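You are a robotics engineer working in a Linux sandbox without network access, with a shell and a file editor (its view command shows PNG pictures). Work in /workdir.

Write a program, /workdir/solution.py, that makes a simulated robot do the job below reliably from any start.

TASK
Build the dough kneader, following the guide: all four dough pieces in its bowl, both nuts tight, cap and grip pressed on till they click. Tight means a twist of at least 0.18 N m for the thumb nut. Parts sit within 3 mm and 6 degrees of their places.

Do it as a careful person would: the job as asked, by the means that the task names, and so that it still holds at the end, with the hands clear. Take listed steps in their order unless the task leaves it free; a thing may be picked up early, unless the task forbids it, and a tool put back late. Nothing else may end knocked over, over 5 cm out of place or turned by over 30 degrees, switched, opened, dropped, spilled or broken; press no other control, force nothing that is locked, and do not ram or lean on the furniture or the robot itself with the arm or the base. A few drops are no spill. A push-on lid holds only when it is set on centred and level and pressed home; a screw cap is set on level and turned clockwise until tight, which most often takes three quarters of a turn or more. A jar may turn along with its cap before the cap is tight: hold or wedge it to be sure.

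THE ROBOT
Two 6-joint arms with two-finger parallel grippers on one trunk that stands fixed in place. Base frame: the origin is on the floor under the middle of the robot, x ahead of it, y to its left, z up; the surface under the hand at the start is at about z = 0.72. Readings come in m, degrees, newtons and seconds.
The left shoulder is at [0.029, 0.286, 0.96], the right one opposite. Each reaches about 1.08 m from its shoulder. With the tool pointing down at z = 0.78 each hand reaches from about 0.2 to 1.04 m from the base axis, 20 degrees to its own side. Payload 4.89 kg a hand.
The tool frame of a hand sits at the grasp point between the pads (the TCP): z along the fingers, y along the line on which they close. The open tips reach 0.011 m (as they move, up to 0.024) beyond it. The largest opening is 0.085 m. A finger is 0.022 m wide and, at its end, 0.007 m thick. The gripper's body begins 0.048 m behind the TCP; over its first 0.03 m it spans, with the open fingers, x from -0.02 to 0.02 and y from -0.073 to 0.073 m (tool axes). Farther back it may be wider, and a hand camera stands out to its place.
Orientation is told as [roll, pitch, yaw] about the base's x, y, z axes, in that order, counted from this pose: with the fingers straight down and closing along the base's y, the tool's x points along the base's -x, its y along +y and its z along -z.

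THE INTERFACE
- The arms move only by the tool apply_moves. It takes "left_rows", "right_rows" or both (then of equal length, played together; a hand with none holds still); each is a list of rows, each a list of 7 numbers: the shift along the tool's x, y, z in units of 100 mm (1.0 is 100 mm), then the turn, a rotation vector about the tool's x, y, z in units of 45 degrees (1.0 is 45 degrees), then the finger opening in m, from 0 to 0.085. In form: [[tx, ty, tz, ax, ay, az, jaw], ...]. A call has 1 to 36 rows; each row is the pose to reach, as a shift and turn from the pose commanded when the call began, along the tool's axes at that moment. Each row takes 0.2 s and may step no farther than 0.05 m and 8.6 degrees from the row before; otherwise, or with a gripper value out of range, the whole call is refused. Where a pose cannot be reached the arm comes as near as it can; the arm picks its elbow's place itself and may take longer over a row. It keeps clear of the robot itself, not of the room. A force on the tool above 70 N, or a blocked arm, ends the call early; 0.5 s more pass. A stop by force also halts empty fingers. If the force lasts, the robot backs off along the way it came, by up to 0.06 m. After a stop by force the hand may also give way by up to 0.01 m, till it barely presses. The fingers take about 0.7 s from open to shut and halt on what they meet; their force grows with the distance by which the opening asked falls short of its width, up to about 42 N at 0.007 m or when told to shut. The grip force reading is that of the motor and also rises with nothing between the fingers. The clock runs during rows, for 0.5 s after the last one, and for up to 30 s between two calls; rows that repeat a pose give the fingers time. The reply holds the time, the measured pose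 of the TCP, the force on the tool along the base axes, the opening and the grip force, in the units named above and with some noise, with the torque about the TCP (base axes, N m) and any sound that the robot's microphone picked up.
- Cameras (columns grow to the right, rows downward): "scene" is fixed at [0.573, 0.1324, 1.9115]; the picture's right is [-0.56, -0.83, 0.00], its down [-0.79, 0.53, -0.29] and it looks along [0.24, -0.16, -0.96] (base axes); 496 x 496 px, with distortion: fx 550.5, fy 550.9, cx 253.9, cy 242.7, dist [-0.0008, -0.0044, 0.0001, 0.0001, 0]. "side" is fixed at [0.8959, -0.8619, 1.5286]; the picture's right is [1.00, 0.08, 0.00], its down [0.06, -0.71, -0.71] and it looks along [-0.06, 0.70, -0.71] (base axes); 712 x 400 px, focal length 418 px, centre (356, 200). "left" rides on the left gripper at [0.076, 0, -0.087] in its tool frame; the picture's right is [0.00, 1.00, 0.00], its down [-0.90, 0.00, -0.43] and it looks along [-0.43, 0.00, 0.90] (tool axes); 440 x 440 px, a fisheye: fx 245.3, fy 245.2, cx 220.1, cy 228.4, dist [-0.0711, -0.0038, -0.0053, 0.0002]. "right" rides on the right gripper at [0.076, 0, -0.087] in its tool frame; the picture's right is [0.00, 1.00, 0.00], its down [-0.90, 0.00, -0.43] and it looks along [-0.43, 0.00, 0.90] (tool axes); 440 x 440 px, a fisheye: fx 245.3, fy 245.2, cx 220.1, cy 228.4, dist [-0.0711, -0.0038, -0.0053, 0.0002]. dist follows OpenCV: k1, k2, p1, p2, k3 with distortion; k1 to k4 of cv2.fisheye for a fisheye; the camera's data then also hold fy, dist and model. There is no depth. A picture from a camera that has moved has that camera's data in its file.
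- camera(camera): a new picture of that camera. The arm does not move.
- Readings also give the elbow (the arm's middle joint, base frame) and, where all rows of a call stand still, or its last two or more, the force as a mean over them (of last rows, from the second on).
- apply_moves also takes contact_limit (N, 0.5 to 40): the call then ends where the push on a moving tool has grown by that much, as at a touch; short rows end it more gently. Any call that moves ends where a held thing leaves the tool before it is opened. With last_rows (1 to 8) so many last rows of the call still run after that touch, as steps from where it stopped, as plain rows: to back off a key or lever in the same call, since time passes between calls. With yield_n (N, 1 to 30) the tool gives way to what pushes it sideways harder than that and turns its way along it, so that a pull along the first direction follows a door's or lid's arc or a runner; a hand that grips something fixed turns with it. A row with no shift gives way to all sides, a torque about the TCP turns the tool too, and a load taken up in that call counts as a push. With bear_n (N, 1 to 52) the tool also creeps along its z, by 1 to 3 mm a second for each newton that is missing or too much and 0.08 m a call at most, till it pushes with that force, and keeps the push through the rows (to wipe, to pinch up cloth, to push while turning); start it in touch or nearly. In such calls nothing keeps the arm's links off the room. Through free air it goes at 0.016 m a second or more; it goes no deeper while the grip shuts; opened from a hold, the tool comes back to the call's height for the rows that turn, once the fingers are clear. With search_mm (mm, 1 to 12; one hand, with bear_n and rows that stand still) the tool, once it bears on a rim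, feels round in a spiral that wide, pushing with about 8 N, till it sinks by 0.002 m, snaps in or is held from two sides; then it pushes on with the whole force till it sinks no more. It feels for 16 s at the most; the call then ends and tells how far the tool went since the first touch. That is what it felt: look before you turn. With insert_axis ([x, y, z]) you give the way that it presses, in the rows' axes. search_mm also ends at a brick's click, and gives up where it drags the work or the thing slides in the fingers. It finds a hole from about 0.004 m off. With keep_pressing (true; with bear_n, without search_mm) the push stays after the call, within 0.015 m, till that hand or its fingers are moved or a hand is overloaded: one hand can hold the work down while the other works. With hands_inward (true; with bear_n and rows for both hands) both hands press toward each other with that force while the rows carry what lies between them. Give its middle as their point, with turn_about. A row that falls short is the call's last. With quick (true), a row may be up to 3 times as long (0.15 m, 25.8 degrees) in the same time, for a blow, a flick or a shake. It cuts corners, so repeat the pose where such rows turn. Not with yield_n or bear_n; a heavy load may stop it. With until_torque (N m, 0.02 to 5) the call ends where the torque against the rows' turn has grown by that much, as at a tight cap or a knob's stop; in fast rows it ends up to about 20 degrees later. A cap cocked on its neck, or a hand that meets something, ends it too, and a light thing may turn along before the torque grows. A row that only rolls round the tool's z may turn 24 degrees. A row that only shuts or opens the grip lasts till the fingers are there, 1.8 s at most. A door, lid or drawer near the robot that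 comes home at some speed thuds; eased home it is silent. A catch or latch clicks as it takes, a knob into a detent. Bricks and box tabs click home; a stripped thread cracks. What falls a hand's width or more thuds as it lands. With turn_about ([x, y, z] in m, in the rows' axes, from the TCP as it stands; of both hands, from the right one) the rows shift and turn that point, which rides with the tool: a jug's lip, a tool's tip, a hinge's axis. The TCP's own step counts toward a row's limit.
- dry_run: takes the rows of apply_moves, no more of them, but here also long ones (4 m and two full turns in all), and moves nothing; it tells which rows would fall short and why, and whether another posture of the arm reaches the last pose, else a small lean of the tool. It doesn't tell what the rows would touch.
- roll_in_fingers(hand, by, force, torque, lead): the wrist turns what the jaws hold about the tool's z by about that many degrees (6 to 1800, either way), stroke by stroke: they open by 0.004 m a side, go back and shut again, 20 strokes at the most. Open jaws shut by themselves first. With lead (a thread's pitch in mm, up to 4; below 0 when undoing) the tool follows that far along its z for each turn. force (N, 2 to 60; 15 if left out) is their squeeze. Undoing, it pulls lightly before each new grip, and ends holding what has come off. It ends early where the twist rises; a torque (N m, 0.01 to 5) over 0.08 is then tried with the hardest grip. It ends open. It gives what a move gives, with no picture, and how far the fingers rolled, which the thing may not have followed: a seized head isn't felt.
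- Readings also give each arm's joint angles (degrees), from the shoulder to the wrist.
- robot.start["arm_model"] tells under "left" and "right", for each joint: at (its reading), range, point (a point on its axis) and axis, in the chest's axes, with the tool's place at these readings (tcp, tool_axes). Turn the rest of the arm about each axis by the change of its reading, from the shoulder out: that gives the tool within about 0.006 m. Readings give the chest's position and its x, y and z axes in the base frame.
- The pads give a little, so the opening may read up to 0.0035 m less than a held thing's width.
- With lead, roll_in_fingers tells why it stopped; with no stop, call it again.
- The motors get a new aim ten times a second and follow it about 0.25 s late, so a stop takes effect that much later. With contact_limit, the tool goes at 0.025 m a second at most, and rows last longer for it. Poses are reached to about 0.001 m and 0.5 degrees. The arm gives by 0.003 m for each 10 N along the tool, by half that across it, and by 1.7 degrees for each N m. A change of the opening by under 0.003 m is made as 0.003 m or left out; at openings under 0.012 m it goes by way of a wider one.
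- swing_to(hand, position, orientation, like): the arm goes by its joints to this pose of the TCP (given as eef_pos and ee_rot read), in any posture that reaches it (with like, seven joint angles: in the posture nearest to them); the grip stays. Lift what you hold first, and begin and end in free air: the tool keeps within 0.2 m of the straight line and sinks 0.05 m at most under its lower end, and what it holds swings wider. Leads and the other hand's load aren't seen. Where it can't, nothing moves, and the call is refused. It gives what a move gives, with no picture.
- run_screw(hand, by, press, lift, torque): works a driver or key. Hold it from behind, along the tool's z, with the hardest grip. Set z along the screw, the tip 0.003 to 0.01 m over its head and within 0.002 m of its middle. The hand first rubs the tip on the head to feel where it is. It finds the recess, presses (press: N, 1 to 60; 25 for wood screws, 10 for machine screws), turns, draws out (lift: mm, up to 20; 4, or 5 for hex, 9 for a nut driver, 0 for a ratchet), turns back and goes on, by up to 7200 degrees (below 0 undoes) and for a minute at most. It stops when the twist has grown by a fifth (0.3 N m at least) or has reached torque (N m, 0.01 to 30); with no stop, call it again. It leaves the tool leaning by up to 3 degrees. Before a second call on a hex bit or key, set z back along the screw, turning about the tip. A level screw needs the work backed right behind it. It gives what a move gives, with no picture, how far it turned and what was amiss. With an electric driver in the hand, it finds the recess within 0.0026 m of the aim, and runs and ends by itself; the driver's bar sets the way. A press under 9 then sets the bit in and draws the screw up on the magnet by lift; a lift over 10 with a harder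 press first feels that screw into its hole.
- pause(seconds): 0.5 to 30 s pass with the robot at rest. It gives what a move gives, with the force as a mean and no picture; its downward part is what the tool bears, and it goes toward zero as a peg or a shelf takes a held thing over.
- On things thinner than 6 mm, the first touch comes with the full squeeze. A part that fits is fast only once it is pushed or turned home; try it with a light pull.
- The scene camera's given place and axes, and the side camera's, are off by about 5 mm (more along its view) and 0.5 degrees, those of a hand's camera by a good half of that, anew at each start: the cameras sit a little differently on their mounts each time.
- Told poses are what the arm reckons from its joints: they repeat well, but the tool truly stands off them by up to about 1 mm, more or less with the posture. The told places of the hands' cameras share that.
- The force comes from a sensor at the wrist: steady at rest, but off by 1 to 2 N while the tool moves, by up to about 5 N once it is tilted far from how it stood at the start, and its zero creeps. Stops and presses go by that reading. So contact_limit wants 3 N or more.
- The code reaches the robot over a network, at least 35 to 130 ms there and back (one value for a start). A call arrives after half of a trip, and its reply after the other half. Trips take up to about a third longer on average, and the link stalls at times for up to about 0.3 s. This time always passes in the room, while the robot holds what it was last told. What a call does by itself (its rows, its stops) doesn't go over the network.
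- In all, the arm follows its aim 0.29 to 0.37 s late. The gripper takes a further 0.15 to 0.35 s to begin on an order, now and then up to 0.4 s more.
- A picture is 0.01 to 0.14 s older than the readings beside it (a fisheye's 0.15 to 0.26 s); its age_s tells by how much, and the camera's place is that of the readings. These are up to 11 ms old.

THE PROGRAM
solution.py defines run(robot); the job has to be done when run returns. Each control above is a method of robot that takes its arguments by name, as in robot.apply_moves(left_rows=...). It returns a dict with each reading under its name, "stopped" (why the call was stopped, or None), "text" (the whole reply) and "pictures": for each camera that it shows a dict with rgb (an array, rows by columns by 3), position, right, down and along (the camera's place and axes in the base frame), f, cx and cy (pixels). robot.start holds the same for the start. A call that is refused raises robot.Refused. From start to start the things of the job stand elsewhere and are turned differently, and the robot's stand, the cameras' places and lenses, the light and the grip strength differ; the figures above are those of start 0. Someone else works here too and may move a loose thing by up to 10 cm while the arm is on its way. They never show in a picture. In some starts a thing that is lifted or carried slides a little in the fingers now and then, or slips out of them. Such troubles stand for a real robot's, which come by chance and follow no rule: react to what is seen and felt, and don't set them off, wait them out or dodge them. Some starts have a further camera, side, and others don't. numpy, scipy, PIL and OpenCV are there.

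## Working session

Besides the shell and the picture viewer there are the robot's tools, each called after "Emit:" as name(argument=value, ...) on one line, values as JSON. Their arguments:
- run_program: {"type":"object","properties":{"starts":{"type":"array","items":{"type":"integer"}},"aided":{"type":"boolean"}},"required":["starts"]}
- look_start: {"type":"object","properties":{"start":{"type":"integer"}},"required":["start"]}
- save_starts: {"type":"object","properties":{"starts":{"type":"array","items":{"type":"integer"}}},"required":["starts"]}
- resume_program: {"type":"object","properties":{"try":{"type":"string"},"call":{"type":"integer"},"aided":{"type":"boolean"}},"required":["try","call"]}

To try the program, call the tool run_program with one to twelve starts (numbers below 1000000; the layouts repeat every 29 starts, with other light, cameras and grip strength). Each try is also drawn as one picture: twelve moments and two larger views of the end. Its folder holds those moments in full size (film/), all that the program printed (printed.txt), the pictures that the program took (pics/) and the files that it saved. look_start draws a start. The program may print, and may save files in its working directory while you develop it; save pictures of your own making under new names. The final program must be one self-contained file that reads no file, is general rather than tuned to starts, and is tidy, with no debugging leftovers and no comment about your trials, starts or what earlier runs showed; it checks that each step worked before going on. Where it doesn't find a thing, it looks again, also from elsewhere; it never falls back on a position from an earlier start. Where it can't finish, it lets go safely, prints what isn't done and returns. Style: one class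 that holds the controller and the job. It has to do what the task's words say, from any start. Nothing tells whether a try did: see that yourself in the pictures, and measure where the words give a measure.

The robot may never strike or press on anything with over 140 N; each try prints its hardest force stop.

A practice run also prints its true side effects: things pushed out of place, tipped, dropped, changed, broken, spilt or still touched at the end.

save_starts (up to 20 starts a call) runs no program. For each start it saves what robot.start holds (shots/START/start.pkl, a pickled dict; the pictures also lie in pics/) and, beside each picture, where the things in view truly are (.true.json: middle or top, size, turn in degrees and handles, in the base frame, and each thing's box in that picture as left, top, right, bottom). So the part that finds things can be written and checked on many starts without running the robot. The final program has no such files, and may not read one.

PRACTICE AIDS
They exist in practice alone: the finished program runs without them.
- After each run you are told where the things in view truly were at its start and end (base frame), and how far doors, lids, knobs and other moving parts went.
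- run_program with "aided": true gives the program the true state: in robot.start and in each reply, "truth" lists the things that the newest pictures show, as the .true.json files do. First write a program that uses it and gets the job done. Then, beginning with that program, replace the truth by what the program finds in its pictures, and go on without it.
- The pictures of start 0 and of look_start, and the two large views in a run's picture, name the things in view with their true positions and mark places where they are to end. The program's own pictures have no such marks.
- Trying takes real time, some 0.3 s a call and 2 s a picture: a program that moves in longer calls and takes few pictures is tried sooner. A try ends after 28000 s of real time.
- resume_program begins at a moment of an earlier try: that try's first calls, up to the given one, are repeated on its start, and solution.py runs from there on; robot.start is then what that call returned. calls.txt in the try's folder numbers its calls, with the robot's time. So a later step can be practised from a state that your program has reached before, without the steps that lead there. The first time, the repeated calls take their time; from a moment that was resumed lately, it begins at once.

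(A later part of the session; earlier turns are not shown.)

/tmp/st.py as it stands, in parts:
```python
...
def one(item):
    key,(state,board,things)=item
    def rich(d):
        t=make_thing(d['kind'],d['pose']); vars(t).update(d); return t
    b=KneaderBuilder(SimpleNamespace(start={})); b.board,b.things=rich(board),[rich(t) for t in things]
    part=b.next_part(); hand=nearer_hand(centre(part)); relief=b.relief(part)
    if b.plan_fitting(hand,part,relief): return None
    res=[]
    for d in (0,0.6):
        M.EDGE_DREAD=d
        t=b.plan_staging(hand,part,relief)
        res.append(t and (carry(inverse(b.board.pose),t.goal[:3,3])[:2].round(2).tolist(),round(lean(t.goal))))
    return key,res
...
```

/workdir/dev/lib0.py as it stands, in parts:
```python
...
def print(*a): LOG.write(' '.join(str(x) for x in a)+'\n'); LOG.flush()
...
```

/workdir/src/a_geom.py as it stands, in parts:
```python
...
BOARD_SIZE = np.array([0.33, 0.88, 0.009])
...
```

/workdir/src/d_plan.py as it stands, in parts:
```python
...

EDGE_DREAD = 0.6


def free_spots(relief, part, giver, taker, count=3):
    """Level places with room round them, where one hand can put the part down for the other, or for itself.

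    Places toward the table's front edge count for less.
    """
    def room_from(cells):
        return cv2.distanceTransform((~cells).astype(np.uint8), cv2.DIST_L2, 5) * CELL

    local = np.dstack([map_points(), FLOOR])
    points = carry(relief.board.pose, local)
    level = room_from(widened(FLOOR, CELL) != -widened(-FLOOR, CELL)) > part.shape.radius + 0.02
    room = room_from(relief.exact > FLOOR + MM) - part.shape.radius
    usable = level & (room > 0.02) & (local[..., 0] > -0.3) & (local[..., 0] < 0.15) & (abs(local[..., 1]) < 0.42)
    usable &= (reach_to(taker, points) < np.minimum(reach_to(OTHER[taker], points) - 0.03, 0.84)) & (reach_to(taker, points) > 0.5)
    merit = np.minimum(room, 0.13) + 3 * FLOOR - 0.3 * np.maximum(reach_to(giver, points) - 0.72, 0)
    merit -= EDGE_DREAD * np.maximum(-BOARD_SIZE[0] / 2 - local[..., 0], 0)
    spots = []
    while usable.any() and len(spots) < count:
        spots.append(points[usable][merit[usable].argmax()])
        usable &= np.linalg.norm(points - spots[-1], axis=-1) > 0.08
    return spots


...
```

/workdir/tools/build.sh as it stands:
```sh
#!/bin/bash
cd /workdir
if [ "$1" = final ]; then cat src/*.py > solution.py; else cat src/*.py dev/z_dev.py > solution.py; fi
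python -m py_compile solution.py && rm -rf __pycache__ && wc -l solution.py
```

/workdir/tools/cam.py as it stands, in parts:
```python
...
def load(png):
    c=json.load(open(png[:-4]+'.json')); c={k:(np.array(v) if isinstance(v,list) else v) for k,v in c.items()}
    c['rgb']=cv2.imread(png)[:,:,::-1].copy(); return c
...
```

```bash
cd /workdir && python - <<'EOF'
p='src/d_plan.py'; s=open(p).read()
def rep(a,b):
    global s
    assert s.count(a)==1,(a,s.count(a))
    s=s.replace(a,b)
rep('''EDGE_DREAD = 0.6


''','')
rep('''    Places toward the table's front edge count for less.
''','''    Those that keep away from the table's front edge come first, and then those with the most room.
''')
rep('''    merit -= EDGE_DREAD * np.maximum(-BOARD_SIZE[0] / 2 - local[..., 0], 0)
    spots = []
    while usable.any() and len(spots) < count:
        spots.append(points[usable][merit[usable].argmax()])
        usable &= np.linalg.norm(points - spots[-1], axis=-1) > 0.08
    return spots
''','''
    def best(merits):
        spots, left = [], usable.copy()
        while left.any() and len(spots) < count:
            spots.append(points[left][merits[left].argmax()])
            left &= np.linalg.norm(points - spots[-1], axis=-1) > 0.08
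        return spots

    return best(merit - 0.6 * np.maximum(-BOARD_SIZE[0] / 2 - local[..., 0], 0)) + best(merit)
''')
open(p,'w').write(s)
EOF
sed -i 's/for d in (0,0.6):/for d in (0,):/' /tmp/st.py; timeout 560 python /tmp/st.py | paste - -
```

```text
141	(1, 'bush') [([-0.12, 0.27], 0)]
(7, 'bush') [([-0.08, -0.33], 90)]	(11, 'bush') [([0.02, -0.31], 0)]
(24, 'bush') [([-0.05, -0.29], 90)]	(1, 'cap') [None]
(14, 'cap') [([-0.13, -0.28], 90)]	(20, 'cap') [([-0.13, -0.36], 0)]
(26, 'cap') [([-0.13, -0.36], 90)]	(7, 'crank') [([-0.06, -0.3], 171)]
(10, 'crank') [([-0.07, 0.27], 0)]	(13, 'crank') [None]
(17, 'crank') [([-0.06, -0.26], 169)]	(21, 'crank') [([-0.09, -0.28], 0)]
(0, 'grip') [([-0.3, -0.22], 0)]	(1, 'grip') [([-0.13, 0.26], 86)]
(2, 'grip') [([-0.11, 0.12], 0)]	(3, 'grip') [([-0.24, 0.04], 0)]
(4, 'grip') [([-0.11, -0.29], 0)]	(5, 'grip') [([-0.1, -0.23], 86)]
(6, 'grip') [([-0.24, 0.04], 0)]	(7, 'grip') [([-0.31, 0.13], 86)]
(8, 'grip') [([-0.26, 0.05], 86)]	(10, 'grip') [([-0.13, 0.26], 86)]
(11, 'grip') [None]	(12, 'grip') [([-0.27, 0.14], 86)]
(13, 'grip') [([-0.31, -0.22], 86)]	(14, 'grip') [([-0.1, 0.09], 86)]
(15, 'grip') [([-0.11, -0.3], 86)]	(16, 'grip') [([-0.31, -0.24], 86)]
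(17, 'grip') [([-0.31, -0.24], 86)]	(18, 'grip') [([-0.31, -0.22], 86)]
(19, 'grip') [([-0.1, -0.25], 86)]	(20, 'grip') [([-0.22, 0.03], 86)]
(21, 'grip') [([-0.11, -0.21], 0)]	(22, 'grip') [None]
(23, 'grip') [([-0.22, 0.07], 86)]	(24, 'grip') [([-0.26, -0.0], 86)]
(25, 'grip') [([-0.25, -0.04], 0)]	(26, 'grip') [([-0.26, 0.05], 0)]
(28, 'grip') [([-0.28, -0.31], 86)]	(0, 'nut') [([-0.26, -0.27], 0)]
(5, 'nut') [([-0.0, -0.22], 90)]	(9, 'nut') [([0.01, -0.29], 0)]
(14, 'nut') [([-0.03, -0.33], 0)]	(16, 'nut') [([-0.03, -0.27], 0)]
(17, 'nut') [([-0.06, -0.27], 0)]	(18, 'nut') [([-0.04, -0.3], 0)]
(26, 'nut') [([-0.07, -0.3], 0)]	(28, 'nut') [([-0.03, -0.38], 0)]
```

```bash
cd /workdir && tools/build.sh final && grep -c "class Dev\|_find_board\|truth" solution.py; python -m pyflakes solution.py 2>&1 | head; cp solution.py dev/solution_051.py
```

```text
2140 solution.py
0
python3.13: No module named pyflakes
```

Emit:
run_program(starts=[334,335,336,337,338,339,340,341,342,343,344,345])

```text
start 334: the program ran to its end; ended at 1945 s after 703 calls; force stops 0; side effects: none; picture: runs/051_start334/film.png
truly, at the start (base frame, m): kneader base middle [0.718, -0.134, 0.797], turned -176.0 degrees; kneader bowl middle [0.882, 0.155, 0.769], turned -90.0 degrees; dough paddle middle [0.917, -0.325, 0.797], turned -90.0 degrees; dough piece middle [0.755, 0.265, 0.745], turned 132.0 degrees; dough piece middle [0.62, 0.235, 0.737], turned -45.0 degrees; dough piece middle [0.755, 0.147, 0.745], turned -103.0 degrees; dough piece middle [0.675, 0.071, 0.745], turned -169.0 degrees; cross bar middle [0.838, -0.382, 0.735], turned -91.0 degrees; brass bush middle [0.687, -0.424, 0.739], turned 95.0 degrees; crank arm middle [0.684,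 -0.303, 0.747], turned 73.0 degrees; thumb nut middle [0.995, -0.514, 0.733], turned -175.0 degrees; thumb nut middle [0.933, -0.516, 0.738], turned -14.0 degrees; red cap middle [0.684, -0.589, 0.727], turned -54.0 degrees; wooden grip middle [0.68, 0.331, 0.741], turned 171.0 degrees
truly, at the end (base frame, m): kneader base middle [0.718, -0.134, 0.797], turned -176.0 degrees; kneader bowl middle [0.717, -0.135, 0.788], turned -113.0 degrees; dough paddle middle [0.717, -0.134, 0.82], turned 3.0 degrees; dough piece middle [0.69, -0.165, 0.767], turned 179.0 degrees; dough piece middle [0.684, -0.108, 0.769], turned -85.0 degrees; dough piece middle [0.748, -0.159, 0.768], turned -112.0 degrees; dough piece middle [0.744, -0.106, 0.768], turned -104.0 degrees; cross bar middle [0.716, -0.135, 0.848], turned 4.0 degrees; brass bush middle [0.717, -0.134, 0.853], turned -155.0 degrees; crank arm middle [0.747, -0.132, 0.882], turned 3.0 degrees; thumb nut middle [0.822, -0.126, 0.864], turned -162.0 degrees; thumb nut middle [0.611, -0.142, 0.861], turned 8.0 degrees; red cap middle [0.717, -0.134, 0.887], turned 67.0 degrees; wooden grip middle [0.778, -0.131, 0.9], turned 170.0 degrees; napkin middle [0.611, 0.489, 0.72], its own corners [[0.478, 0.625, 0.721], [0.474, 0.365, 0.721], [0.737, 0.358, 0.721], [0.741, 0.618, 0.722]], 100% lying open; kitchen scale tare button middle [0.225, -0.689, 0.779], slid to -0.0 (shut 0.0, open 0.002)
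truly, parts that move: kitchen scale tare button slides from 0 (shut) to 2 (open) mm: -0 at the start, -0 to -0 on the way, -0 at the end
Setback: the grip slipped out of the fingers.
The kneader is built.

start 335: the program ran to its end; ended at 1696 s after 606 calls; force stops 0; side effects: none; picture: runs/051_start335/film.png
truly, at the start (base frame, m): kneader base middle [0.732, -0.066, 0.795], turned 0.0 degrees; kneader bowl middle [0.982, 0.205, 0.769], turned -90.0 degrees; dough paddle middle [1.017, -0.275, 0.797], turned -90.0 degrees; dough piece middle [0.85, 0.367, 0.745], turned 175.0 degrees; dough piece middle [0.832, 0.22, 0.745], turned -136.0 degrees; dough piece middle [0.745, 0.185, 0.74], turned 16.0 degrees; dough piece middle [0.899, 0.051, 0.745], turned -102.0 degrees; cross bar middle [0.922, -0.34, 0.735], turned -90.0 degrees; brass bush middle [0.702, -0.411, 0.73], turned -108.0 degrees; crank arm middle [0.78, -0.24, 0.747], turned 138.0 degrees; thumb nut middle [1.064, -0.346, 0.738], turned 71.0 degrees; thumb nut middle [1.037, -0.399, 0.738], turned -156.0 degrees; red cap middle [0.82, -0.401, 0.736], turned 80.0 degrees; wooden grip middle [0.975, 0.388, 0.741], turned 176.0 degrees
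truly, at the end (base frame, m): kneader base middle [0.73, -0.067, 0.795], turned 1.0 degrees; kneader bowl middle [0.729, -0.067, 0.786], turned -143.0 degrees; dough paddle middle [0.729, -0.067, 0.818], turned 0.0 degrees; dough piece middle [0.745, -0.035, 0.766], turned -160.0 degrees; dough piece middle [0.697, -0.09, 0.764], turned 138.0 degrees; dough piece middle [0.705, -0.044, 0.764], turned -48.0 degrees; dough piece middle [0.749, -0.094, 0.767], turned -115.0 degrees; cross bar middle [0.727, -0.067, 0.846], turned 0.0 degrees; brass bush middle [0.727, -0.067, 0.851], turned -78.0 degrees; crank arm middle [0.757, -0.067, 0.881], turned 0.0 degrees; thumb nut middle [0.621, -0.068, 0.855], turned 76.0 degrees; thumb nut middle [0.833, -0.066, 0.866], turned -149.0 degrees; red cap middle [0.727, -0.066, 0.885], turned 110.0 degrees; wooden grip middle [0.787, -0.067, 0.9], turned -61.0 degrees; kitchen scale tare button middle [0.325, -0.639, 0.779], slid to -0.0 (shut 0.0, open 0.002); kitchen scale middle [0.38, -0.725, 0.769], turned 180.0 degrees
truly, parts that move: kitchen scale tare button slides from 0 (shut) to 2 (open) mm: -0 at the start, -0 to -0 on the way, -0 at the end
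The kneader is built.

start 336: the program ran to its end; ended at 1641 s after 598 calls; force stops 0; side effects: none; picture: runs/051_start336/film.png
truly, at the start (base frame, m): kneader base middle [0.745, -0.061, 0.795], turned 3.0 degrees; kneader bowl middle [0.968, 0.239, 0.769], turned 81.0 degrees; dough paddle middle [1.017, -0.275, 0.797], turned -90.0 degrees; dough piece middle [0.795, 0.276, 0.745], turned 63.0 degrees; dough piece middle [0.709, 0.274, 0.736], turned -65.0 degrees; dough piece middle [0.822, 0.196, 0.745], turned 50.0 degrees; dough piece middle [0.83, 0.108, 0.745], turned -96.0 degrees; cross bar middle [0.922, -0.34, 0.735], turned -90.0 degrees; brass bush middle [0.758, -0.538, 0.73], turned -148.0 degrees; crank arm middle [0.745, -0.203, 0.745], turned 46.0 degrees; thumb nut middle [1.049, -0.462, 0.738], turned 161.0 degrees; thumb nut middle [1.066, -0.411, 0.738], turned 32.0 degrees; red cap middle [0.765, -0.449, 0.736], turned -82.0 degrees; wooden grip middle [0.773, 0.377, 0.741], turned -16.0 degrees
truly, at the end (base frame, m): kneader base middle [0.744, -0.062, 0.795], turned 3.0 degrees; kneader bowl middle [0.744, -0.061, 0.786], turned 27.0 degrees; dough paddle middle [0.743, -0.06, 0.818], turned 3.0 degrees; dough piece middle [0.719, -0.09, 0.765], turned -37.0 degrees; dough piece middle [0.71, -0.037, 0.764], turned -141.0 degrees; dough piece middle [0.772, -0.031, 0.768], turned 99.0 degrees; dough piece middle [0.771, -0.086, 0.768], turned -108.0 degrees; cross bar middle [0.741, -0.061, 0.846], turned 3.0 degrees; brass bush middle [0.741, -0.06, 0.852], turned -55.0 degrees; crank arm middle [0.77, -0.058, 0.882], turned 3.0 degrees; thumb nut middle [0.846, -0.056, 0.867], turned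 179.0 degrees; thumb nut middle [0.634, -0.067, 0.856], turned 28.0 degrees; red cap middle [0.74, -0.06, 0.886], turned -49.0 degrees; wooden grip middle [0.8, -0.056, 0.901], turned 2.0 degrees; kitchen scale tare button middle [0.325, -0.639, 0.779], slid to -0.0 (shut 0.0, open 0.002); kitchen scale middle [0.38, -0.725, 0.769], turned 180.0 degrees
truly, parts that move: kitchen scale tare button slides from 0 (shut) to 2 (open) mm: -0 at the start, -0 to -0 on the way, -0 at the end
The kneader is built.

start 337: the program ran to its end; ended at 1737 s after 634 calls; force stops 0; side effects: none; picture: runs/051_start337/film.png
truly, at the start (base frame, m): kneader base middle [0.756, -0.138, 0.797], turned -17.0 degrees; kneader bowl middle [0.932, 0.155, 0.769], turned -90.0 degrees; dough paddle middle [0.967, -0.325, 0.797], turned -90.0 degrees; dough piece middle [0.693, 0.318, 0.74], turned 169.0 degrees; dough piece middle [0.714, 0.219, 0.745], turned -4.0 degrees; dough piece middle [0.772, 0.146, 0.745], turned 50.0 degrees; dough piece middle [0.729, 0.01, 0.745], turned 102.0 degrees; cross bar middle [0.88, -0.405, 0.735], turned -86.0 degrees; brass bush middle [0.645, -0.456, 0.73], turned -130.0 degrees; crank arm middle [0.697, -0.294, 0.745], turned -172.0 degrees; thumb nut middle [0.972, -0.422, 0.738], turned 138.0 degrees; thumb nut middle [1.031, -0.442, 0.738], turned -171.0 degrees; red cap middle [0.753, -0.518, 0.736], turned 104.0 degrees; wooden grip middle [0.749, 0.353, 0.732], turned 98.0 degrees
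truly, at the end (base frame, m): kneader base middle [0.755, -0.138, 0.797], turned -17.0 degrees; kneader bowl middle [0.755, -0.137, 0.788], turned -127.0 degrees; dough paddle middle [0.756, -0.138, 0.82], turned -18.0 degrees; dough piece middle [0.74, -0.108, 0.767], turned 111.0 degrees; dough piece middle [0.721, -0.155, 0.767], turned 32.0 degrees; dough piece middle [0.786, -0.118, 0.768], turned 111.0 degrees; dough piece middle [0.766, -0.174, 0.768], turned 60.0 degrees; cross bar middle [0.755, -0.139, 0.848], turned -17.0 degrees; brass bush middle [0.756, -0.139, 0.853], turned -42.0 degrees; crank arm middle [0.785, -0.149, 0.882], turned -18.0 degrees; thumb nut middle [0.856, -0.169, 0.864], turned 157.0 degrees; thumb nut middle [0.653, -0.108, 0.861], turned -170.0 degrees; red cap middle [0.756, -0.139, 0.888], turned 128.0 degrees; wooden grip middle [0.814, -0.158, 0.9], turned 167.0 degrees; kitchen scale tare button middle [0.275, -0.689, 0.779], slid to -0.0 (shut 0.0, open 0.002); napkin middle [0.661, 0.489, 0.72], its own corners [[0.528, 0.625, 0.721], [0.524, 0.365, 0.721], [0.787, 0.358, 0.721], [0.791, 0.618, 0.722]], 100% lying open
truly, parts that move: kitchen scale tare button slides from 0 (shut) to 2 (open) mm: -0 at the start, -0 to -0 on the way, -0 at the end
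Setback: the crank seems to have moved.
The kneader is built.

start 338: the program ran to its end; ended at 1667 s after 583 calls; force stops 0; side effects: none; picture: runs/051_start338/film.png
truly, at the start (base frame, m): kneader base middle [0.785, -0.052, 0.798], turned -28.0 degrees; kneader bowl middle [0.882, 0.205, 0.769], turned -90.0 degrees; dough paddle middle [0.917, -0.275, 0.797], turned -90.0 degrees; dough piece middle [0.664, 0.297, 0.745], turned 101.0 degrees; dough piece middle [0.583, 0.228, 0.736], turned -67.0 degrees; dough piece middle [0.749, 0.163, 0.745], turned 7.0 degrees; dough piece middle [0.644, 0.113, 0.74], turned 11.0 degrees; cross bar middle [0.822, -0.34, 0.735], turned -90.0 degrees; brass bush middle [0.601, -0.355, 0.73], turned 149.0 degrees; crank arm middle [0.724, -0.243, 0.747], turned 55.0 degrees; thumb nut middle [0.969, -0.302, 0.738], turned -25.0 degrees; thumb nut middle [0.967, -0.459, 0.738], turned -20.0 degrees; red cap middle [0.58, -0.502, 0.727], turned -42.0 degrees; wooden grip middle [0.844, 0.318, 0.741], turned -6.0 degrees
truly, at the end (base frame, m): kneader base middle [0.785, -0.052, 0.798], turned -28.0 degrees; kneader bowl middle [0.785, -0.052, 0.789], turned -101.0 degrees; dough paddle middle [0.785, -0.053, 0.821], turned -29.0 degrees; dough piece middle [0.772, -0.016, 0.769], turned 38.0 degrees; dough piece middle [0.821, -0.038, 0.769], turned -50.0 degrees; dough piece middle [0.789, -0.093, 0.769], turned -21.0 degrees; dough piece middle [0.751, -0.059, 0.769], turned 32.0 degrees; cross bar middle [0.785, -0.053, 0.849], turned -28.0 degrees; brass bush middle [0.785, -0.053, 0.854], turned -154.0 degrees; crank arm middle [0.812, -0.068, 0.883], turned -29.0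 degrees; thumb nut middle [0.691, -0.003, 0.864], turned -17.0 degrees; thumb nut middle [0.879, -0.102, 0.864], turned -4.0 degrees; red cap middle [0.786, -0.053, 0.889], turned -12.0 degrees; wooden grip middle [0.839, -0.083, 0.901], turned -12.0 degrees; napkin middle [0.611, 0.539, 0.72], its own corners [[0.478, 0.675, 0.721], [0.474, 0.415, 0.721], [0.737, 0.408, 0.721], [0.741, 0.668, 0.722]], 100% lying open; kitchen scale tare button middle [0.225, -0.639, 0.779], slid to -0.0 (shut 0.0, open 0.002)
truly, parts that move: kitchen scale tare button slides from 0 (shut) to 2 (open) mm: -0 at the start, -0 to -0 on the way, -0 at the end
Setback: the dough seems to have moved.
The kneader is built.

start 339: the program ran to its end; ended at 1800 s after 634 calls; force stops 0; side effects: none; picture: runs/051_start339/film.png
truly, at the start (base frame, m): kneader base middle [0.822, -0.1, 0.798], turned -90.0 degrees; kneader bowl middle [0.882, 0.155, 0.769], turned -90.0 degrees; dough paddle middle [0.917, -0.325, 0.797], turned -90.0 degrees; dough piece middle [0.74, 0.19, 0.745], turned 9.0 degrees; dough piece middle [0.599, 0.182, 0.736], turned 73.0 degrees; dough piece middle [0.663, 0.135, 0.745], turned -97.0 degrees; dough piece middle [0.593, -0.039, 0.736], turned 9.0 degrees; cross bar middle [0.891, -0.432, 0.735], turned 180.0 degrees; brass bush middle [0.588, -0.453, 0.73], turned 52.0 degrees; crank arm middle [0.618, -0.117, 0.743], turned 10.0 degrees; thumb nut middle [0.983, -0.496, 0.738], turned 69.0 degrees; thumb nut middle [1.006, -0.357, 0.733], turned 111.0 degrees; red cap middle [0.636, -0.598, 0.727], turned -50.0 degrees; wooden grip middle [0.783, 0.327, 0.741], turned 7.0 degrees
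truly, at the end (base frame, m): kneader base middle [0.822, -0.1, 0.798], turned -90.0 degrees; kneader bowl middle [0.821, -0.099, 0.789], turned -58.0 degrees; dough paddle middle [0.822, -0.1, 0.821], turned -90.0 degrees; dough piece middle [0.847, -0.074, 0.769], turned -99.0 degrees; dough piece middle [0.797, -0.125, 0.769], turned 101.0 degrees; dough piece middle [0.796, -0.069, 0.769], turned -126.0 degrees; dough piece middle [0.854, -0.125, 0.769], turned -70.0 degrees; cross bar middle [0.823, -0.1, 0.849], turned -90.0 degrees; brass bush middle [0.822, -0.1, 0.854], turned 87.0 degrees; crank arm middle [0.823, -0.131, 0.883], turned -89.0 degrees; thumb nut middle [0.822, 0.006, 0.864], turned 68.0 degrees; thumb nut middle [0.822, -0.206, 0.864], turned 61.0 degrees; red cap middle [0.823, -0.101, 0.889], turned 54.0 degrees; wooden grip middle [0.824, -0.162, 0.901], turned -13.0 degrees; napkin middle [0.611, 0.489, 0.72], its own corners [[0.478, 0.625, 0.721], [0.474, 0.365, 0.721], [0.737, 0.358, 0.721], [0.741, 0.618, 0.722]], 100% lying open; kitchen scale tare button middle [0.225, -0.689, 0.779], slid to -0.0 (shut 0.0, open 0.002)
truly, parts that move: kitchen scale tare button slides from 0 (shut) to 2 (open) mm: -0 at the start, -0 to -0 on the way, -0 at the end
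The kneader is built.

start 340: the program ran to its end; ended at 2444 s after 862 calls; force stops 0; side effects: none; picture: runs/051_start340/film.png
truly, at the start (base frame, m): kneader base middle [0.722, -0.068, 0.797], turned -11.0 degrees; kneader bowl middle [0.882, 0.155, 0.769], turned -90.0 degrees; dough paddle middle [0.917, -0.325, 0.797], turned -90.0 degrees; dough piece middle [0.643, 0.155, 0.74], turned -33.0 degrees; dough piece middle [0.756, 0.229, 0.745], turned -178.0 degrees; dough piece middle [0.722, 0.146, 0.745], turned 50.0 degrees; dough piece middle [0.73, 0.074, 0.745], turned 120.0 degrees; cross bar middle [0.825, -0.431, 0.735], turned -78.0 degrees; brass bush middle [0.577, -0.381, 0.73], turned 145.0 degrees; crank arm middle [0.636, -0.233, 0.742], turned 97.0 degrees; thumb nut middle [1.007, -0.348, 0.733], turned 83.0 degrees; thumb nut middle [1.006, -0.49, 0.733], turned 89.0 degrees; red cap middle [0.708, -0.539, 0.736], turned -55.0 degrees; wooden grip middle [0.841, 0.271, 0.741], turned -4.0 degrees
truly, at the end (base frame, m): kneader base middle [0.718, -0.071, 0.797], turned -9.0 degrees; kneader bowl middle [0.718, -0.07, 0.788], turned -115.0 degrees; dough paddle middle [0.718, -0.07, 0.82], turned -8.0 degrees; dough piece middle [0.708, -0.035, 0.768], turned -68.0 degrees; dough piece middle [0.743, -0.101, 0.768], turned 127.0 degrees; dough piece middle [0.687, -0.094, 0.767], turned 98.0 degrees; dough piece middle [0.749, -0.044, 0.768], turned -158.0 degrees; cross bar middle [0.717, -0.071, 0.848], turned -9.0 degrees; brass bush middle [0.718, -0.07, 0.853], turned 171.0 degrees; crank arm middle [0.748, -0.074, 0.882], turned -7.0 degrees; thumb nut middle [0.822, -0.087, 0.864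], turned 125.0 degrees; thumb nut middle [0.613, -0.055, 0.861], turned 34.0 degrees; red cap middle [0.718, -0.07, 0.888], turned -4.0 degrees; wooden grip middle [0.841, 0.271, 0.741], turned -4.0 degrees; napkin middle [0.611, 0.489, 0.72], its own corners [[0.478, 0.625, 0.721], [0.474, 0.365, 0.721], [0.737, 0.358, 0.721], [0.741, 0.618, 0.722]], 100% lying open; kitchen scale tare button middle [0.225, -0.689, 0.779], slid to -0.0 (shut 0.0, open 0.002)
truly, parts that move: kitchen scale tare button slides from 0 (shut) to 2 (open) mm: -0 at the start, -0 to -0 on the way, -0 at the end
Setback: the cap is not seen where it was felt to take.
Setback: there is no way to take hold of the cap.
Setback: there is no way to take hold of the cap.
Setback: there is no way to take hold of the cap.
Setback: there is no way to take hold of the cap.
Setback: there is no way to take hold of the cap.
Setback: there is no way to take hold of the cap.
Setback: there is no way to take hold of the cap.
Setback: there is no way to take hold of the cap.
Setback: there is no way to take hold of the cap.
Setback: there is no way to take hold of the cap.
Setback: there is no way to take hold of the cap.
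Setback: there is no way to take hold of the cap.
Not done: cap, grip (there is no way to take hold of the cap).

start 341: the program ran to its end; ended at 1645 s after 600 calls; force stops 0; side effects: none; picture: runs/051_start341/film.png
truly, at the start (base frame, m): kneader base middle [0.767, -0.107, 0.798], turned -89.0 degrees; kneader bowl middle [0.824, 0.148, 0.769], turned -89.0 degrees; dough paddle middle [0.864, -0.332, 0.797], turned -89.0 degrees; dough piece middle [0.65, 0.233, 0.745], turned -79.0 degrees; dough piece middle [0.686, 0.147, 0.745], turned 95.0 degrees; dough piece middle [0.612, 0.109, 0.745], turned 162.0 degrees; dough piece middle [0.624, -0.182, 0.745], turned 169.0 degrees; cross bar middle [0.77, -0.397, 0.735], turned -89.0 degrees; brass bush middle [0.63, -0.437, 0.739], turned 157.0 degrees; crank arm middle [0.588, -0.278, 0.745], turned -177.0 degrees; thumb nut middle [0.916, -0.384, 0.738], turned 128.0 degrees; thumb nut middle [0.88, -0.527, 0.738], turned 169.0 degrees; red cap middle [0.678, -0.4, 0.736], turned -167.0 degrees; wooden grip middle [0.822, 0.394, 0.732], turned 62.0 degrees
truly, at the end (base frame, m): kneader base middle [0.767, -0.108, 0.798], turned -89.0 degrees; kneader bowl middle [0.767, -0.107, 0.789], turned -115.0 degrees; dough paddle middle [0.768, -0.108, 0.821], turned -89.0 degrees; dough piece middle [0.797, -0.135, 0.769], turned 165.0 degrees; dough piece middle [0.795, -0.08, 0.769], turned 154.0 degrees; dough piece middle [0.739, -0.08, 0.769], turned 136.0 degrees; dough piece middle [0.738, -0.136, 0.769], turned -163.0 degrees; cross bar middle [0.767, -0.108, 0.849], turned 91.0 degrees; brass bush middle [0.768, -0.108, 0.854], turned -164.0 degrees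; crank arm middle [0.769, -0.139, 0.883], turned -89.0 degrees; thumb nut middle [0.766, -0.002, 0.864], turned 131.0 degrees; thumb nut middle [0.768, -0.214, 0.864], turned 176.0 degrees; red cap middle [0.768, -0.109, 0.889], turned -138.0 degrees; wooden grip middle [0.769, -0.17, 0.901], turned 174.0 degrees; napkin middle [0.562, 0.488, 0.72], its own corners [[0.428, 0.625, 0.721], [0.424, 0.365, 0.721], [0.687, 0.357, 0.721], [0.691, 0.617, 0.722]], 100% lying open; kitchen scale tare button middle [0.175, -0.689, 0.779], slid to -0.0 (shut 0.0, open 0.002)
truly, parts that move: kitchen scale tare button slides from 0 (shut) to 2 (open) mm: -0 at the start, -0 to -0 on the way, -0 at the end
Setback: the grip slipped out of the fingers.
The kneader is built.

start 342: the program ran to its end; ended at 1851 s after 663 calls; force stops 0; side effects: none; picture: runs/051_start342/film.png
truly, at the start (base frame, m): kneader base middle [0.822, -0.15, 0.798], turned -90.0 degrees; kneader bowl middle [0.882, 0.105, 0.769], turned -90.0 degrees; dough paddle middle [0.917, -0.375, 0.797], turned -90.0 degrees; dough piece middle [0.645, 0.251, 0.74], turned -82.0 degrees; dough piece middle [0.589, 0.179, 0.736], turned -138.0 degrees; dough piece middle [0.763, 0.083, 0.745], turned -82.0 degrees; dough piece middle [0.62, -0.132, 0.736], turned -89.0 degrees; cross bar middle [0.822, -0.44, 0.735], turned -90.0 degrees; brass bush middle [0.687, -0.494, 0.739], turned -162.0 degrees; crank arm middle [0.686, -0.231, 0.747], turned 98.0 degrees; thumb nut middle [0.996, -0.523, 0.733], turned -43.0 degrees; thumb nut middle [0.967, -0.574, 0.738], turned 95.0 degrees; red cap middle [0.692, -0.622, 0.727], turned 28.0 degrees; wooden grip middle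 [0.874, 0.289, 0.741], turned 2.0 degrees
truly, at the end (base frame, m): kneader base middle [0.822, -0.15, 0.798], turned -90.0 degrees; kneader bowl middle [0.821, -0.149, 0.789], turned -80.0 degrees; dough paddle middle [0.822, -0.151, 0.821], turned -92.0 degrees; dough piece middle [0.799, -0.124, 0.769], turned -117.0 degrees; dough piece middle [0.854, -0.124, 0.769], turned 118.0 degrees; dough piece middle [0.845, -0.18, 0.769], turned -161.0 degrees; dough piece middle [0.793, -0.175, 0.769], turned -53.0 degrees; cross bar middle [0.821, -0.151, 0.849], turned 90.0 degrees; brass bush middle [0.822, -0.151, 0.854], turned -129.0 degrees; crank arm middle [0.821, -0.182, 0.883], turned -92.0 degrees; thumb nut middle [0.822, -0.256, 0.864], turned -36.0 degrees; thumb nut middle [0.822, -0.044, 0.864], turned 117.0 degrees; red cap middle [0.822, -0.152, 0.889], turned 99.0 degrees; wooden grip middle [0.82, -0.213, 0.9], turned -28.0 degrees; napkin middle [0.612, 0.438, 0.72], its own corners [[0.478, 0.575, 0.721], [0.474, 0.315, 0.721], [0.737, 0.307, 0.721], [0.741, 0.567, 0.722]], 100% lying open; kitchen scale tare button middle [0.225, -0.739, 0.779], slid to -0.0 (shut 0.0, open 0.002)
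truly, parts that move: kitchen scale tare button slides from 0 (shut) to 2 (open) mm: -0 at the start, -0 to -0 on the way, -0 at the end
Setback: the bowl slipped out of the fingers.
Setback: the bar slipped out of the fingers.
The kneader is built.

start 343: the program ran to its end; ended at 2744 s after 1057 calls; force stops 0; side effects: none; picture: runs/051_start343/film.png
truly, at the start (base frame, m): kneader base middle [0.822, -0.05, 0.798], turned -90.0 degrees; kneader bowl middle [0.876, 0.256, 0.769], turned 175.0 degrees; dough paddle middle [0.917, -0.275, 0.797], turned -90.0 degrees; dough piece middle [0.743, 0.326, 0.745], turned 8.0 degrees; dough piece middle [0.605, 0.233, 0.736], turned -48.0 degrees; dough piece middle [0.697, 0.193, 0.745], turned -38.0 degrees; dough piece middle [0.693, 0.057, 0.745], turned -60.0 degrees; cross bar middle [0.855, -0.332, 0.735], turned 83.0 degrees; brass bush middle [0.611, -0.349, 0.73], turned 159.0 degrees; crank arm middle [0.68, -0.16, 0.747], turned -10.0 degrees; thumb nut middle [0.98, -0.485, 0.738], turned 94.0 degrees; thumb nut middle [0.981, -0.437, 0.738], turned -65.0 degrees; red cap middle [0.678, -0.487, 0.736], turned 19.0 degrees; wooden grip middle [0.654, 0.434, 0.733], turned 139.0 degrees
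truly, at the end (base frame, m): kneader base middle [0.817, -0.063, 0.798], turned -88.0 degrees; kneader bowl middle [0.817, -0.064, 0.789], turned 147.0 degrees; dough paddle middle [0.817, -0.063, 0.821], turned -89.0 degrees; dough piece middle [0.847, -0.092, 0.769], turned -96.0 degrees; dough piece middle [0.788, -0.036, 0.769], turned -88.0 degrees; dough piece middle [0.794, -0.094, 0.769], turned 25.0 degrees; dough piece middle [0.841, -0.036, 0.769], turned 16.0 degrees; cross bar middle [0.817, -0.062, 0.849], turned 92.0 degrees; brass bush middle [0.817, -0.063, 0.854], turned 35.0 degrees; crank arm middle [0.818, -0.093, 0.883], turned -89.0 degrees; thumb nut middle [0.812, 0.043, 0.864], turned -17.0 degrees; thumb nut middle [0.821, -0.169, 0.864], turned -43.0 degrees; red cap middle [0.817, -0.064, 0.889], turned 46.0 degrees; wooden grip middle [0.837, -0.209, 0.741], turned 135.0 degrees; napkin middle [0.612, 0.538, 0.72], its own corners [[0.478, 0.675, 0.721], [0.474, 0.415, 0.721], [0.737, 0.407, 0.721], [0.741, 0.667, 0.722]], 100% lying open; kitchen scale tare button middle [0.225, -0.639, 0.779], slid to -0.0 (shut 0.0, open 0.002)
truly, parts that move: kitchen scale tare button slides from 0 (shut) to 2 (open) mm: -0 at the start, -0 to -0 on the way, -0 at the end
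Setback: the paddle does not go onto its seat.
Setback: the bush slipped out of the fingers.
Setback: the grip slipped out of the fingers.
Setback: the grip slipped out of the fingers.
Setback: there is no way to take hold of the grip.
Setback: there is no way to take hold of the grip.
Setback: there is no way to take hold of the grip.
Setback: there is no way to take hold of the grip.
Setback: there is no way to take hold of the grip.
Setback: there is no way to take hold of the grip.
Setback: there is no way to take hold of the grip.
Setback: there is no way to take hold of the grip.
Setback: there is no way to take hold of the grip.
Setback: there is no way to take hold of the grip.
Not done: grip (there is no way to take hold of the grip).

start 344: the program ran to its end; ended at 1672 s after 589 calls; force stops 0; side effects: none; picture: runs/051_start344/film.png
truly, at the start (base frame, m): kneader base middle [0.822, -0.05, 0.798], turned -90.0 degrees; kneader bowl middle [0.882, 0.205, 0.769], turned -90.0 degrees; dough paddle middle [0.917, -0.275, 0.797], turned -90.0 degrees; dough piece middle [0.725, 0.31, 0.745], turned -44.0 degrees; dough piece middle [0.746, 0.241, 0.745], turned -139.0 degrees; dough piece middle [0.679, 0.197, 0.745], turned -2.0 degrees; dough piece middle [0.679, 0.119, 0.745], turned 21.0 degrees; cross bar middle [0.813, -0.38, 0.735], turned -103.0 degrees; brass bush middle [0.663, -0.414, 0.739], turned -64.0 degrees; crank arm middle [0.687, -0.261, 0.747], turned 153.0 degrees; thumb nut middle [0.973, -0.34, 0.738], turned 43.0 degrees; thumb nut middle [0.957, -0.459, 0.738], turned 143.0 degrees; red cap middle [0.732, -0.515, 0.727], turned -119.0 degrees; wooden grip middle [0.844, 0.336, 0.741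], turned -60.0 degrees
truly, at the end (base frame, m): kneader base middle [0.812, -0.056, 0.798], turned -85.0 degrees; kneader bowl middle [0.811, -0.055, 0.789], turned -120.0 degrees; dough paddle middle [0.812, -0.056, 0.821], turned -85.0 degrees; dough piece middle [0.837, -0.024, 0.769], turned -10.0 degrees; dough piece middle [0.777, -0.032, 0.769], turned 168.0 degrees; dough piece middle [0.786, -0.085, 0.769], turned 60.0 degrees; dough piece middle [0.843, -0.077, 0.769], turned -37.0 degrees; cross bar middle [0.812, -0.056, 0.849], turned -85.0 degrees; brass bush middle [0.812, -0.055, 0.854], turned -31.0 degrees; crank arm middle [0.815, -0.086, 0.883], turned -84.0 degrees; thumb nut middle [0.821, -0.161, 0.864], turned 36.0 degrees; thumb nut middle [0.802, 0.05, 0.864], turned 164.0 degrees; red cap middle [0.812, -0.056, 0.889], turned -24.0 degrees; wooden grip middle [0.819, -0.117, 0.901], turned 113.0 degrees; napkin middle [0.612, 0.538, 0.72], its own corners [[0.478, 0.675, 0.721], [0.474, 0.415, 0.721], [0.737, 0.407, 0.721], [0.741, 0.667, 0.722]], 100% lying open; kitchen scale tare button middle [0.225, -0.639, 0.779], slid to -0.0 (shut 0.0, open 0.002)
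truly, parts that move: kitchen scale tare button slides from 0 (shut) to 2 (open) mm: -0 at the start, -0 to -0 on the way, -0 at the end
The kneader is built.

start 345: the program ran to its end; ended at 1915 s after 711 calls; force stops 0; side effects: none; picture: runs/051_start345/film.png
truly, at the start (base frame, m): kneader base middle [0.872, -0.1, 0.798], turned -90.0 degrees; kneader bowl middle [0.932, 0.155, 0.769], turned -90.0 degrees; dough paddle middle [0.967, -0.325, 0.797], turned -90.0 degrees; dough piece middle [0.794, 0.2, 0.745], turned 132.0 degrees; dough piece middle [0.689, 0.247, 0.739], turned -27.0 degrees; dough piece middle [0.737, 0.137, 0.745], turned 10.0 degrees; dough piece middle [0.709, -0.109, 0.745], turned 36.0 degrees; cross bar middle [0.872, -0.39, 0.735], turned -90.0 degrees; brass bush middle [0.642, -0.469, 0.73], turned -69.0 degrees; crank arm middle [0.685, -0.001, 0.743], turned -109.0 degrees; thumb nut middle [1.046, -0.44, 0.733], turned 108.0 degrees; thumb nut middle [1.027, -0.525, 0.738], turned -144.0 degrees; red cap middle [0.791, -0.58, 0.727], turned -92.0 degrees; wooden grip middle [0.877, 0.316, 0.741], turned 39.0 degrees
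truly, at the end (base frame, m): kneader base middle [0.852, -0.103, 0.798], turned -81.0 degrees; kneader bowl middle [0.851, -0.103, 0.789], turned -50.0 degrees; dough paddle middle [0.852, -0.103, 0.821], turned -82.0 degrees; dough piece middle [0.83, -0.131, 0.769], turned 157.0 degrees; dough piece middle [0.885, -0.125, 0.769], turned -136.0 degrees; dough piece middle [0.824, -0.082, 0.769], turned 12.0 degrees; dough piece middle [0.875, -0.07, 0.769], turned 80.0 degrees; cross bar middle [0.853, -0.103, 0.849], turned 99.0 degrees; brass bush middle [0.852, -0.103, 0.854], turned -44.0 degrees; crank arm middle [0.857, -0.134, 0.883], turned -81.0 degrees; thumb nut middle [0.836, 0.002, 0.864], turned 119.0 degrees; thumb nut middle [0.869, -0.208, 0.864], turned -147.0 degrees; red cap middle [0.852, -0.104, 0.889], turned -72.0 degrees; wooden grip middle [0.862, -0.164, 0.901], turned 36.0 degrees; kitchen scale tare button middle [0.275, -0.689, 0.779], slid to -0.0 (shut 0.0, open 0.002); napkin middle [0.662, 0.488, 0.72], its own corners [[0.528, 0.625, 0.721], [0.524, 0.364, 0.721], [0.787, 0.357, 0.721], [0.791, 0.617, 0.722]], 100% lying open
truly, parts that move: kitchen scale tare button slides from 0 (shut) to 2 (open) mm: -0 at the start, -0 to -0 on the way, -0 at the end
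Setback: the cap slipped out of the fingers.
The kneader is built.
```

```bash
cd /workdir; cat > /tmp/camlist.py <<'EOF'
import glob,json,sys
run,t0,t1=sys.argv[1],float(sys.argv[2]),float(sys.argv[3])
calls=[l.split() for l in open(f'/workdir/runs/{run}/calls.txt')]
cams=[c for c in calls if c[-1]=='camera']
files=sorted((f for f in glob.glob(f'/workdir/runs/{run}/pics/*.json') if not f.split('/')[-1].startswith('000')),key=lambda f:int(f.split('/')[-1].split('_')[0]))
for c,f in zip(cams[-len(files):],files):
    if t0<float(c[1])<t1:
        p=json.load(open(f)); print(c[0],c[1],f.split('_')[-1][:-5],[round(x,2) for x in p['position']],[round(x,2) for x in p['along']])
EOF
grep roll runs/051_start340/calls.txt; python /tmp/camlist.py 051_start340 1380 1750; echo; python /tmp/camlist.py 051_start343 1850 2300
```

```text
387 946.6 s roll_in_fingers
388 1002.9 s roll_in_fingers
389 1058.8 s roll_in_fingers
390 1072.0 s roll_in_fingers
459 1275.4 s roll_in_fingers
460 1330.5 s roll_in_fingers
461 1387.8 s roll_in_fingers
462 1401.2 s roll_in_fingers
466 1408.1 right [0.79, -0.2, 0.99] [0.2, 0.75, -0.63]
468 1412.1 right [0.71, -0.05, 0.99] [0.75, -0.2, -0.64]
470 1416.2 right [0.87, -0.01, 1.02] [-0.29, -0.51, -0.81]
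472 1421.5 right [0.7, -0.34, 0.86] [-0.75, -0.2, -0.63]
474 1425.2 right [0.54, -0.26, 0.86] [0.2, -0.75, -0.63]
476 1429.3 right [0.45, -0.41, 0.86] [0.75, 0.2, -0.63]
478 1435.8 right [0.5, -0.36, 0.88] [0.42, -0.11, -0.9]
485 1449.0 right [0.64, -0.09, 1.03] [0.42, 0.15, -0.9]
489 1459.5 right [0.65, -0.09, 0.97] [0.4, 0.14, -0.91]
494 1476.8 right [0.63, 0.02, 0.98] [0.55, -0.55, -0.63]
496 1480.7 right [0.63, -0.16, 0.98] [0.55, 0.55, -0.63]
498 1484.7 right [0.81, -0.16, 0.98] [-0.55, 0.55, -0.63]
500 1489.7 right [0.77, -0.3, 0.87] [-0.67, 0.39, -0.63]
502 1493.4 right [0.57, -0.36, 0.87] [0.39, 0.67, -0.63]
504 1497.5 right [0.52, -0.16, 0.87] [0.67, -0.38, -0.63]
506 1503.5 right [0.66, -0.21, 1.02] [-0.25, -0.25, -0.93]
508 1507.3 right [0.62, -0.21, 1.02] [0.25, -0.25, -0.93]
510 1511.0 right [0.62, -0.25, 1.02] [0.25, 0.25, -0.93]
512 1514.8 right [0.66, -0.25, 1.02] [-0.25, 0.26, -0.93]
514 1527.2 right [0.74, -0.33, 0.89] [-0.55, 0.55, -0.63]
516 1530.9 right [0.53, -0.33, 0.89] [0.55, 0.55, -0.63]
518 1535.0 right [0.53, -0.13, 0.89] [0.55, -0.55, -0.63]
521 1548.0 right [0.59, -0.34, 0.87] [0.36, 0.46, -0.81]
529 1564.2 right [0.64, -0.06, 1.02] [0.43, -0.06, -0.9]
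533 1570.7 right [0.64, -0.06, 1.0] [0.42, -0.06, -0.9]
541 1601.7 right [0.71, -0.21, 1.03] [0.2, 0.76, -0.62]
543 1605.6 right [0.6, -0.03, 1.03] [0.75, -0.2, -0.63]
545 1609.5 right [0.78, 0.07, 1.03] [-0.2, -0.75, -0.63]
547 1615.8 right [0.83, -0.54, 0.86] [-0.77, -0.0, -0.63]
549 1619.6 right [0.71, -0.42, 0.86] [-0.0, -0.77, -0.63]
551 1623.5 right [0.59, -0.54, 0.86] [0.78, 0.0, -0.63]
553 1627.6 right [0.64, -0.5, 0.88] [0.38, -0.21, -0.9]
560 1642.1 right [0.64, -0.09, 1.01] [0.41, 0.16, -0.9]
564 1647.9 right [0.64, -0.1, 1.0] [0.42, 0.16, -0.89]
570 1660.8 right [0.63, 0.02, 1.0] [0.55, -0.55, -0.63]
572 1664.8 right [0.63, -0.15, 1.0] [0.55, 0.55, -0.63]
574 1668.7 right [0.8, -0.15, 1.0] [-0.55, 0.55, -0.63]
577 1680.0 right [0.74, -0.05, 1.02] [-0.25, -0.25, -0.93]
579 1683.8 right [0.69, -0.05, 1.02] [0.26, -0.25, -0.93]
581 1687.6 right [0.69, -0.09, 1.02] [0.25, 0.25, -0.93]
583 1691.3 right [0.74, -0.09, 1.02] [-0.25, 0.25, -0.93]
585 1723.5 right [0.83, -0.27, 1.03] [-0.39, 0.68, -0.63]
587 1727.6 right [0.51, -0.18, 1.03] [0.68, 0.39, -0.63]
589 1731.8 right [0.6, 0.13, 1.03] [0.39, -0.67, -0.63]
591 1735.9 right [0.68, 0.05, 1.0] [0.2, -0.75, -0.63]
593 1739.8 right [0.6, -0.1, 1.0] [0.75, 0.2, -0.63]
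595 1743.7 right [0.75, -0.18, 1.0] [-0.2, 0.75, -0.63]

664 1864.3 right [0.82, 0.01, 1.02] [0.02, -0.43, -0.9]
671 1877.6 right [0.78, 0.05, 1.03] [0.2, -0.75, -0.63]
673 1881.4 right [0.68, -0.13, 1.03] [0.75, 0.2, -0.63]
675 1885.1 right [0.86, -0.24, 1.03] [-0.2, 0.75, -0.63]
677 1890.7 right [0.74, -0.55, 0.88] [-0.41, 0.41, -0.81]
679 1895.4 right [0.57, -0.55, 0.85] [0.67, 0.4, -0.63]
681 1899.2 right [0.62, -0.38, 0.85] [0.39, -0.67, -0.63]
683 1903.4 right [0.6, -0.47, 0.88] [0.42, -0.11, -0.9]
691 1918.5 right [0.74, -0.09, 1.02] [0.41, 0.13, -0.91]
700 1935.6 right [0.79, -0.18, 1.0] [0.2, 0.75, -0.63]
702 1939.4 right [0.7, -0.03, 1.0] [0.75, -0.2, -0.63]
704 1943.3 right [0.86, 0.01, 1.03] [-0.3, -0.51, -0.81]
708 1955.3 left [0.63, 0.52, 0.89] [0.15, -0.57, -0.81]
711 1962.1 left [0.56, 0.34, 0.86] [0.55, 0.55, -0.63]
713 1965.9 left [0.74, 0.34, 0.86] [-0.55, 0.55, -0.63]
715 1973.9 left [0.59, 0.41, 0.93] [0.3, 0.19, -0.93]
723 1991.0 left [0.68, 0.19, 1.02] [-0.26, -0.25, -0.93]
725 1994.6 left [0.64, 0.19, 1.02] [0.25, -0.25, -0.93]
727 1998.2 left [0.64, 0.15, 1.02] [0.26, 0.25, -0.93]
729 2001.8 left [0.68, 0.15, 1.02] [-0.25, 0.26, -0.93]
731 2009.0 left [0.73, 0.15, 0.87] [-0.39, 0.67, -0.63]
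733 2012.8 left [0.56, 0.2, 0.87] [0.67, 0.39, -0.63]
735 2016.5 left [0.61, 0.37, 0.87] [0.39, -0.67, -0.63]
737 2020.5 left [0.61, 0.3, 0.9] [0.3, -0.19, -0.93]
744 2032.0 left [0.51, 0.01, 0.87] [0.32, -0.18, -0.93]
753 2050.7 right [0.58, -0.17, 0.86] [-0.0, 0.78, -0.63]
755 2054.5 right [0.45, -0.04, 0.86] [0.78, 0.0, -0.63]
757 2058.2 right [0.58, 0.09, 0.86] [-0.0, -0.78, -0.63]
759 2062.6 right [0.45, 0.04, 0.81] [0.8, -0.44, -0.42]
767 2079.6 right [0.73, -0.41, 0.91] [-0.32, 0.08, -0.94]
774 2092.1 right [0.68, -0.45, 0.93] [0.18, 0.31, -0.93]
776 2096.8 right [0.68, -0.28, 0.88] [0.2, -0.75, -0.63]
778 2100.3 right [0.84, -0.37, 0.88] [-0.75, -0.21, -0.63]
780 2106.5 right [0.63, -0.38, 0.91] [0.41, -0.12, -0.9]
789 2127.3 left [0.68, 0.44, 1.02] [-0.18, -0.31, -0.93]
792 2134.5 left [0.64, 0.29, 1.02] [0.0, 0.36, -0.93]
794 2137.3 left [0.85, 0.31, 1.02] [0.25, 0.25, -0.93]
796 2140.8 left [0.85, 0.43, 1.02] [0.25, -0.25, -0.94]
798 2144.6 left [0.84, 0.1, 1.02] [0.26, 0.25, -0.93]
800 2148.2 left [0.85, 0.22, 1.02] [0.25, -0.25, -0.93]
802 2151.4 left [0.64, 0.24, 1.02] [0.0, -0.35, -0.94]
805 2158.7 left [0.68, 0.09, 1.02] [-0.18, 0.31, -0.93]
810 2170.9 right [0.69, 0.02, 1.02] [-0.18, -0.31, -0.93]
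813 2178.1 right [0.64, -0.13, 1.02] [0.0, 0.36, -0.93]
815 2180.7 right [0.87, -0.18, 1.0] [0.13, 0.5, -0.86]
817 2184.8 right [0.77, -0.05, 1.0] [0.51, 0.0, -0.86]
819 2187.6 right [0.84, -0.32, 1.02] [0.25, 0.25, -0.93]
821 2191.2 right [0.85, -0.2, 1.02] [0.25, -0.25, -0.93]
823 2194.2 right [0.64, -0.18, 1.02] [0.0, -0.36, -0.93]
826 2201.4 right [0.69, -0.33, 1.02] [-0.18, 0.31, -0.93]
829 2209.4 right [0.69, -0.4, 1.02] [-0.18, -0.31, -0.93]
832 2216.6 right [0.64, -0.55, 1.02] [-0.0, 0.36, -0.93]
834 2219.4 right [0.85, -0.53, 1.02] [0.25, 0.25, -0.93]
836 2223.0 right [0.85, -0.41, 1.02] [0.26, -0.25, -0.93]
838 2229.4 right [0.78, -0.18, 0.99] [0.31, -0.18, -0.93]
841 2235.8 right [0.84, -0.34, 0.87] [-0.0, 0.78, -0.63]
843 2238.1 right [0.93, -0.3, 0.87] [-0.54, 0.55, -0.63]
845 2246.5 right [0.93, -0.3, 0.87] [-0.55, 0.55, -0.63]
847 2248.9 right [0.84, -0.34, 0.87] [-0.01, 0.78, -0.63]
849 2251.4 right [0.73, -0.32, 0.9] [0.55, 0.55, -0.63]
851 2260.6 right [0.84, -0.34, 0.87] [0.0, 0.77, -0.63]
853 2265.7 right [0.65, -0.21, 0.92] [0.78, -0.0, -0.63]
856 2272.1 right [0.89, -0.16, 0.99] [-0.25, -0.25, -0.94]
860 2289.4 left [0.68, 0.44, 1.02] [-0.18, -0.31, -0.93]
863 2296.6 left [0.64, 0.29, 1.02] [0.0, 0.36, -0.93]
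865 2299.4 left [0.85, 0.31, 1.02] [0.25, 0.25, -0.93]
```

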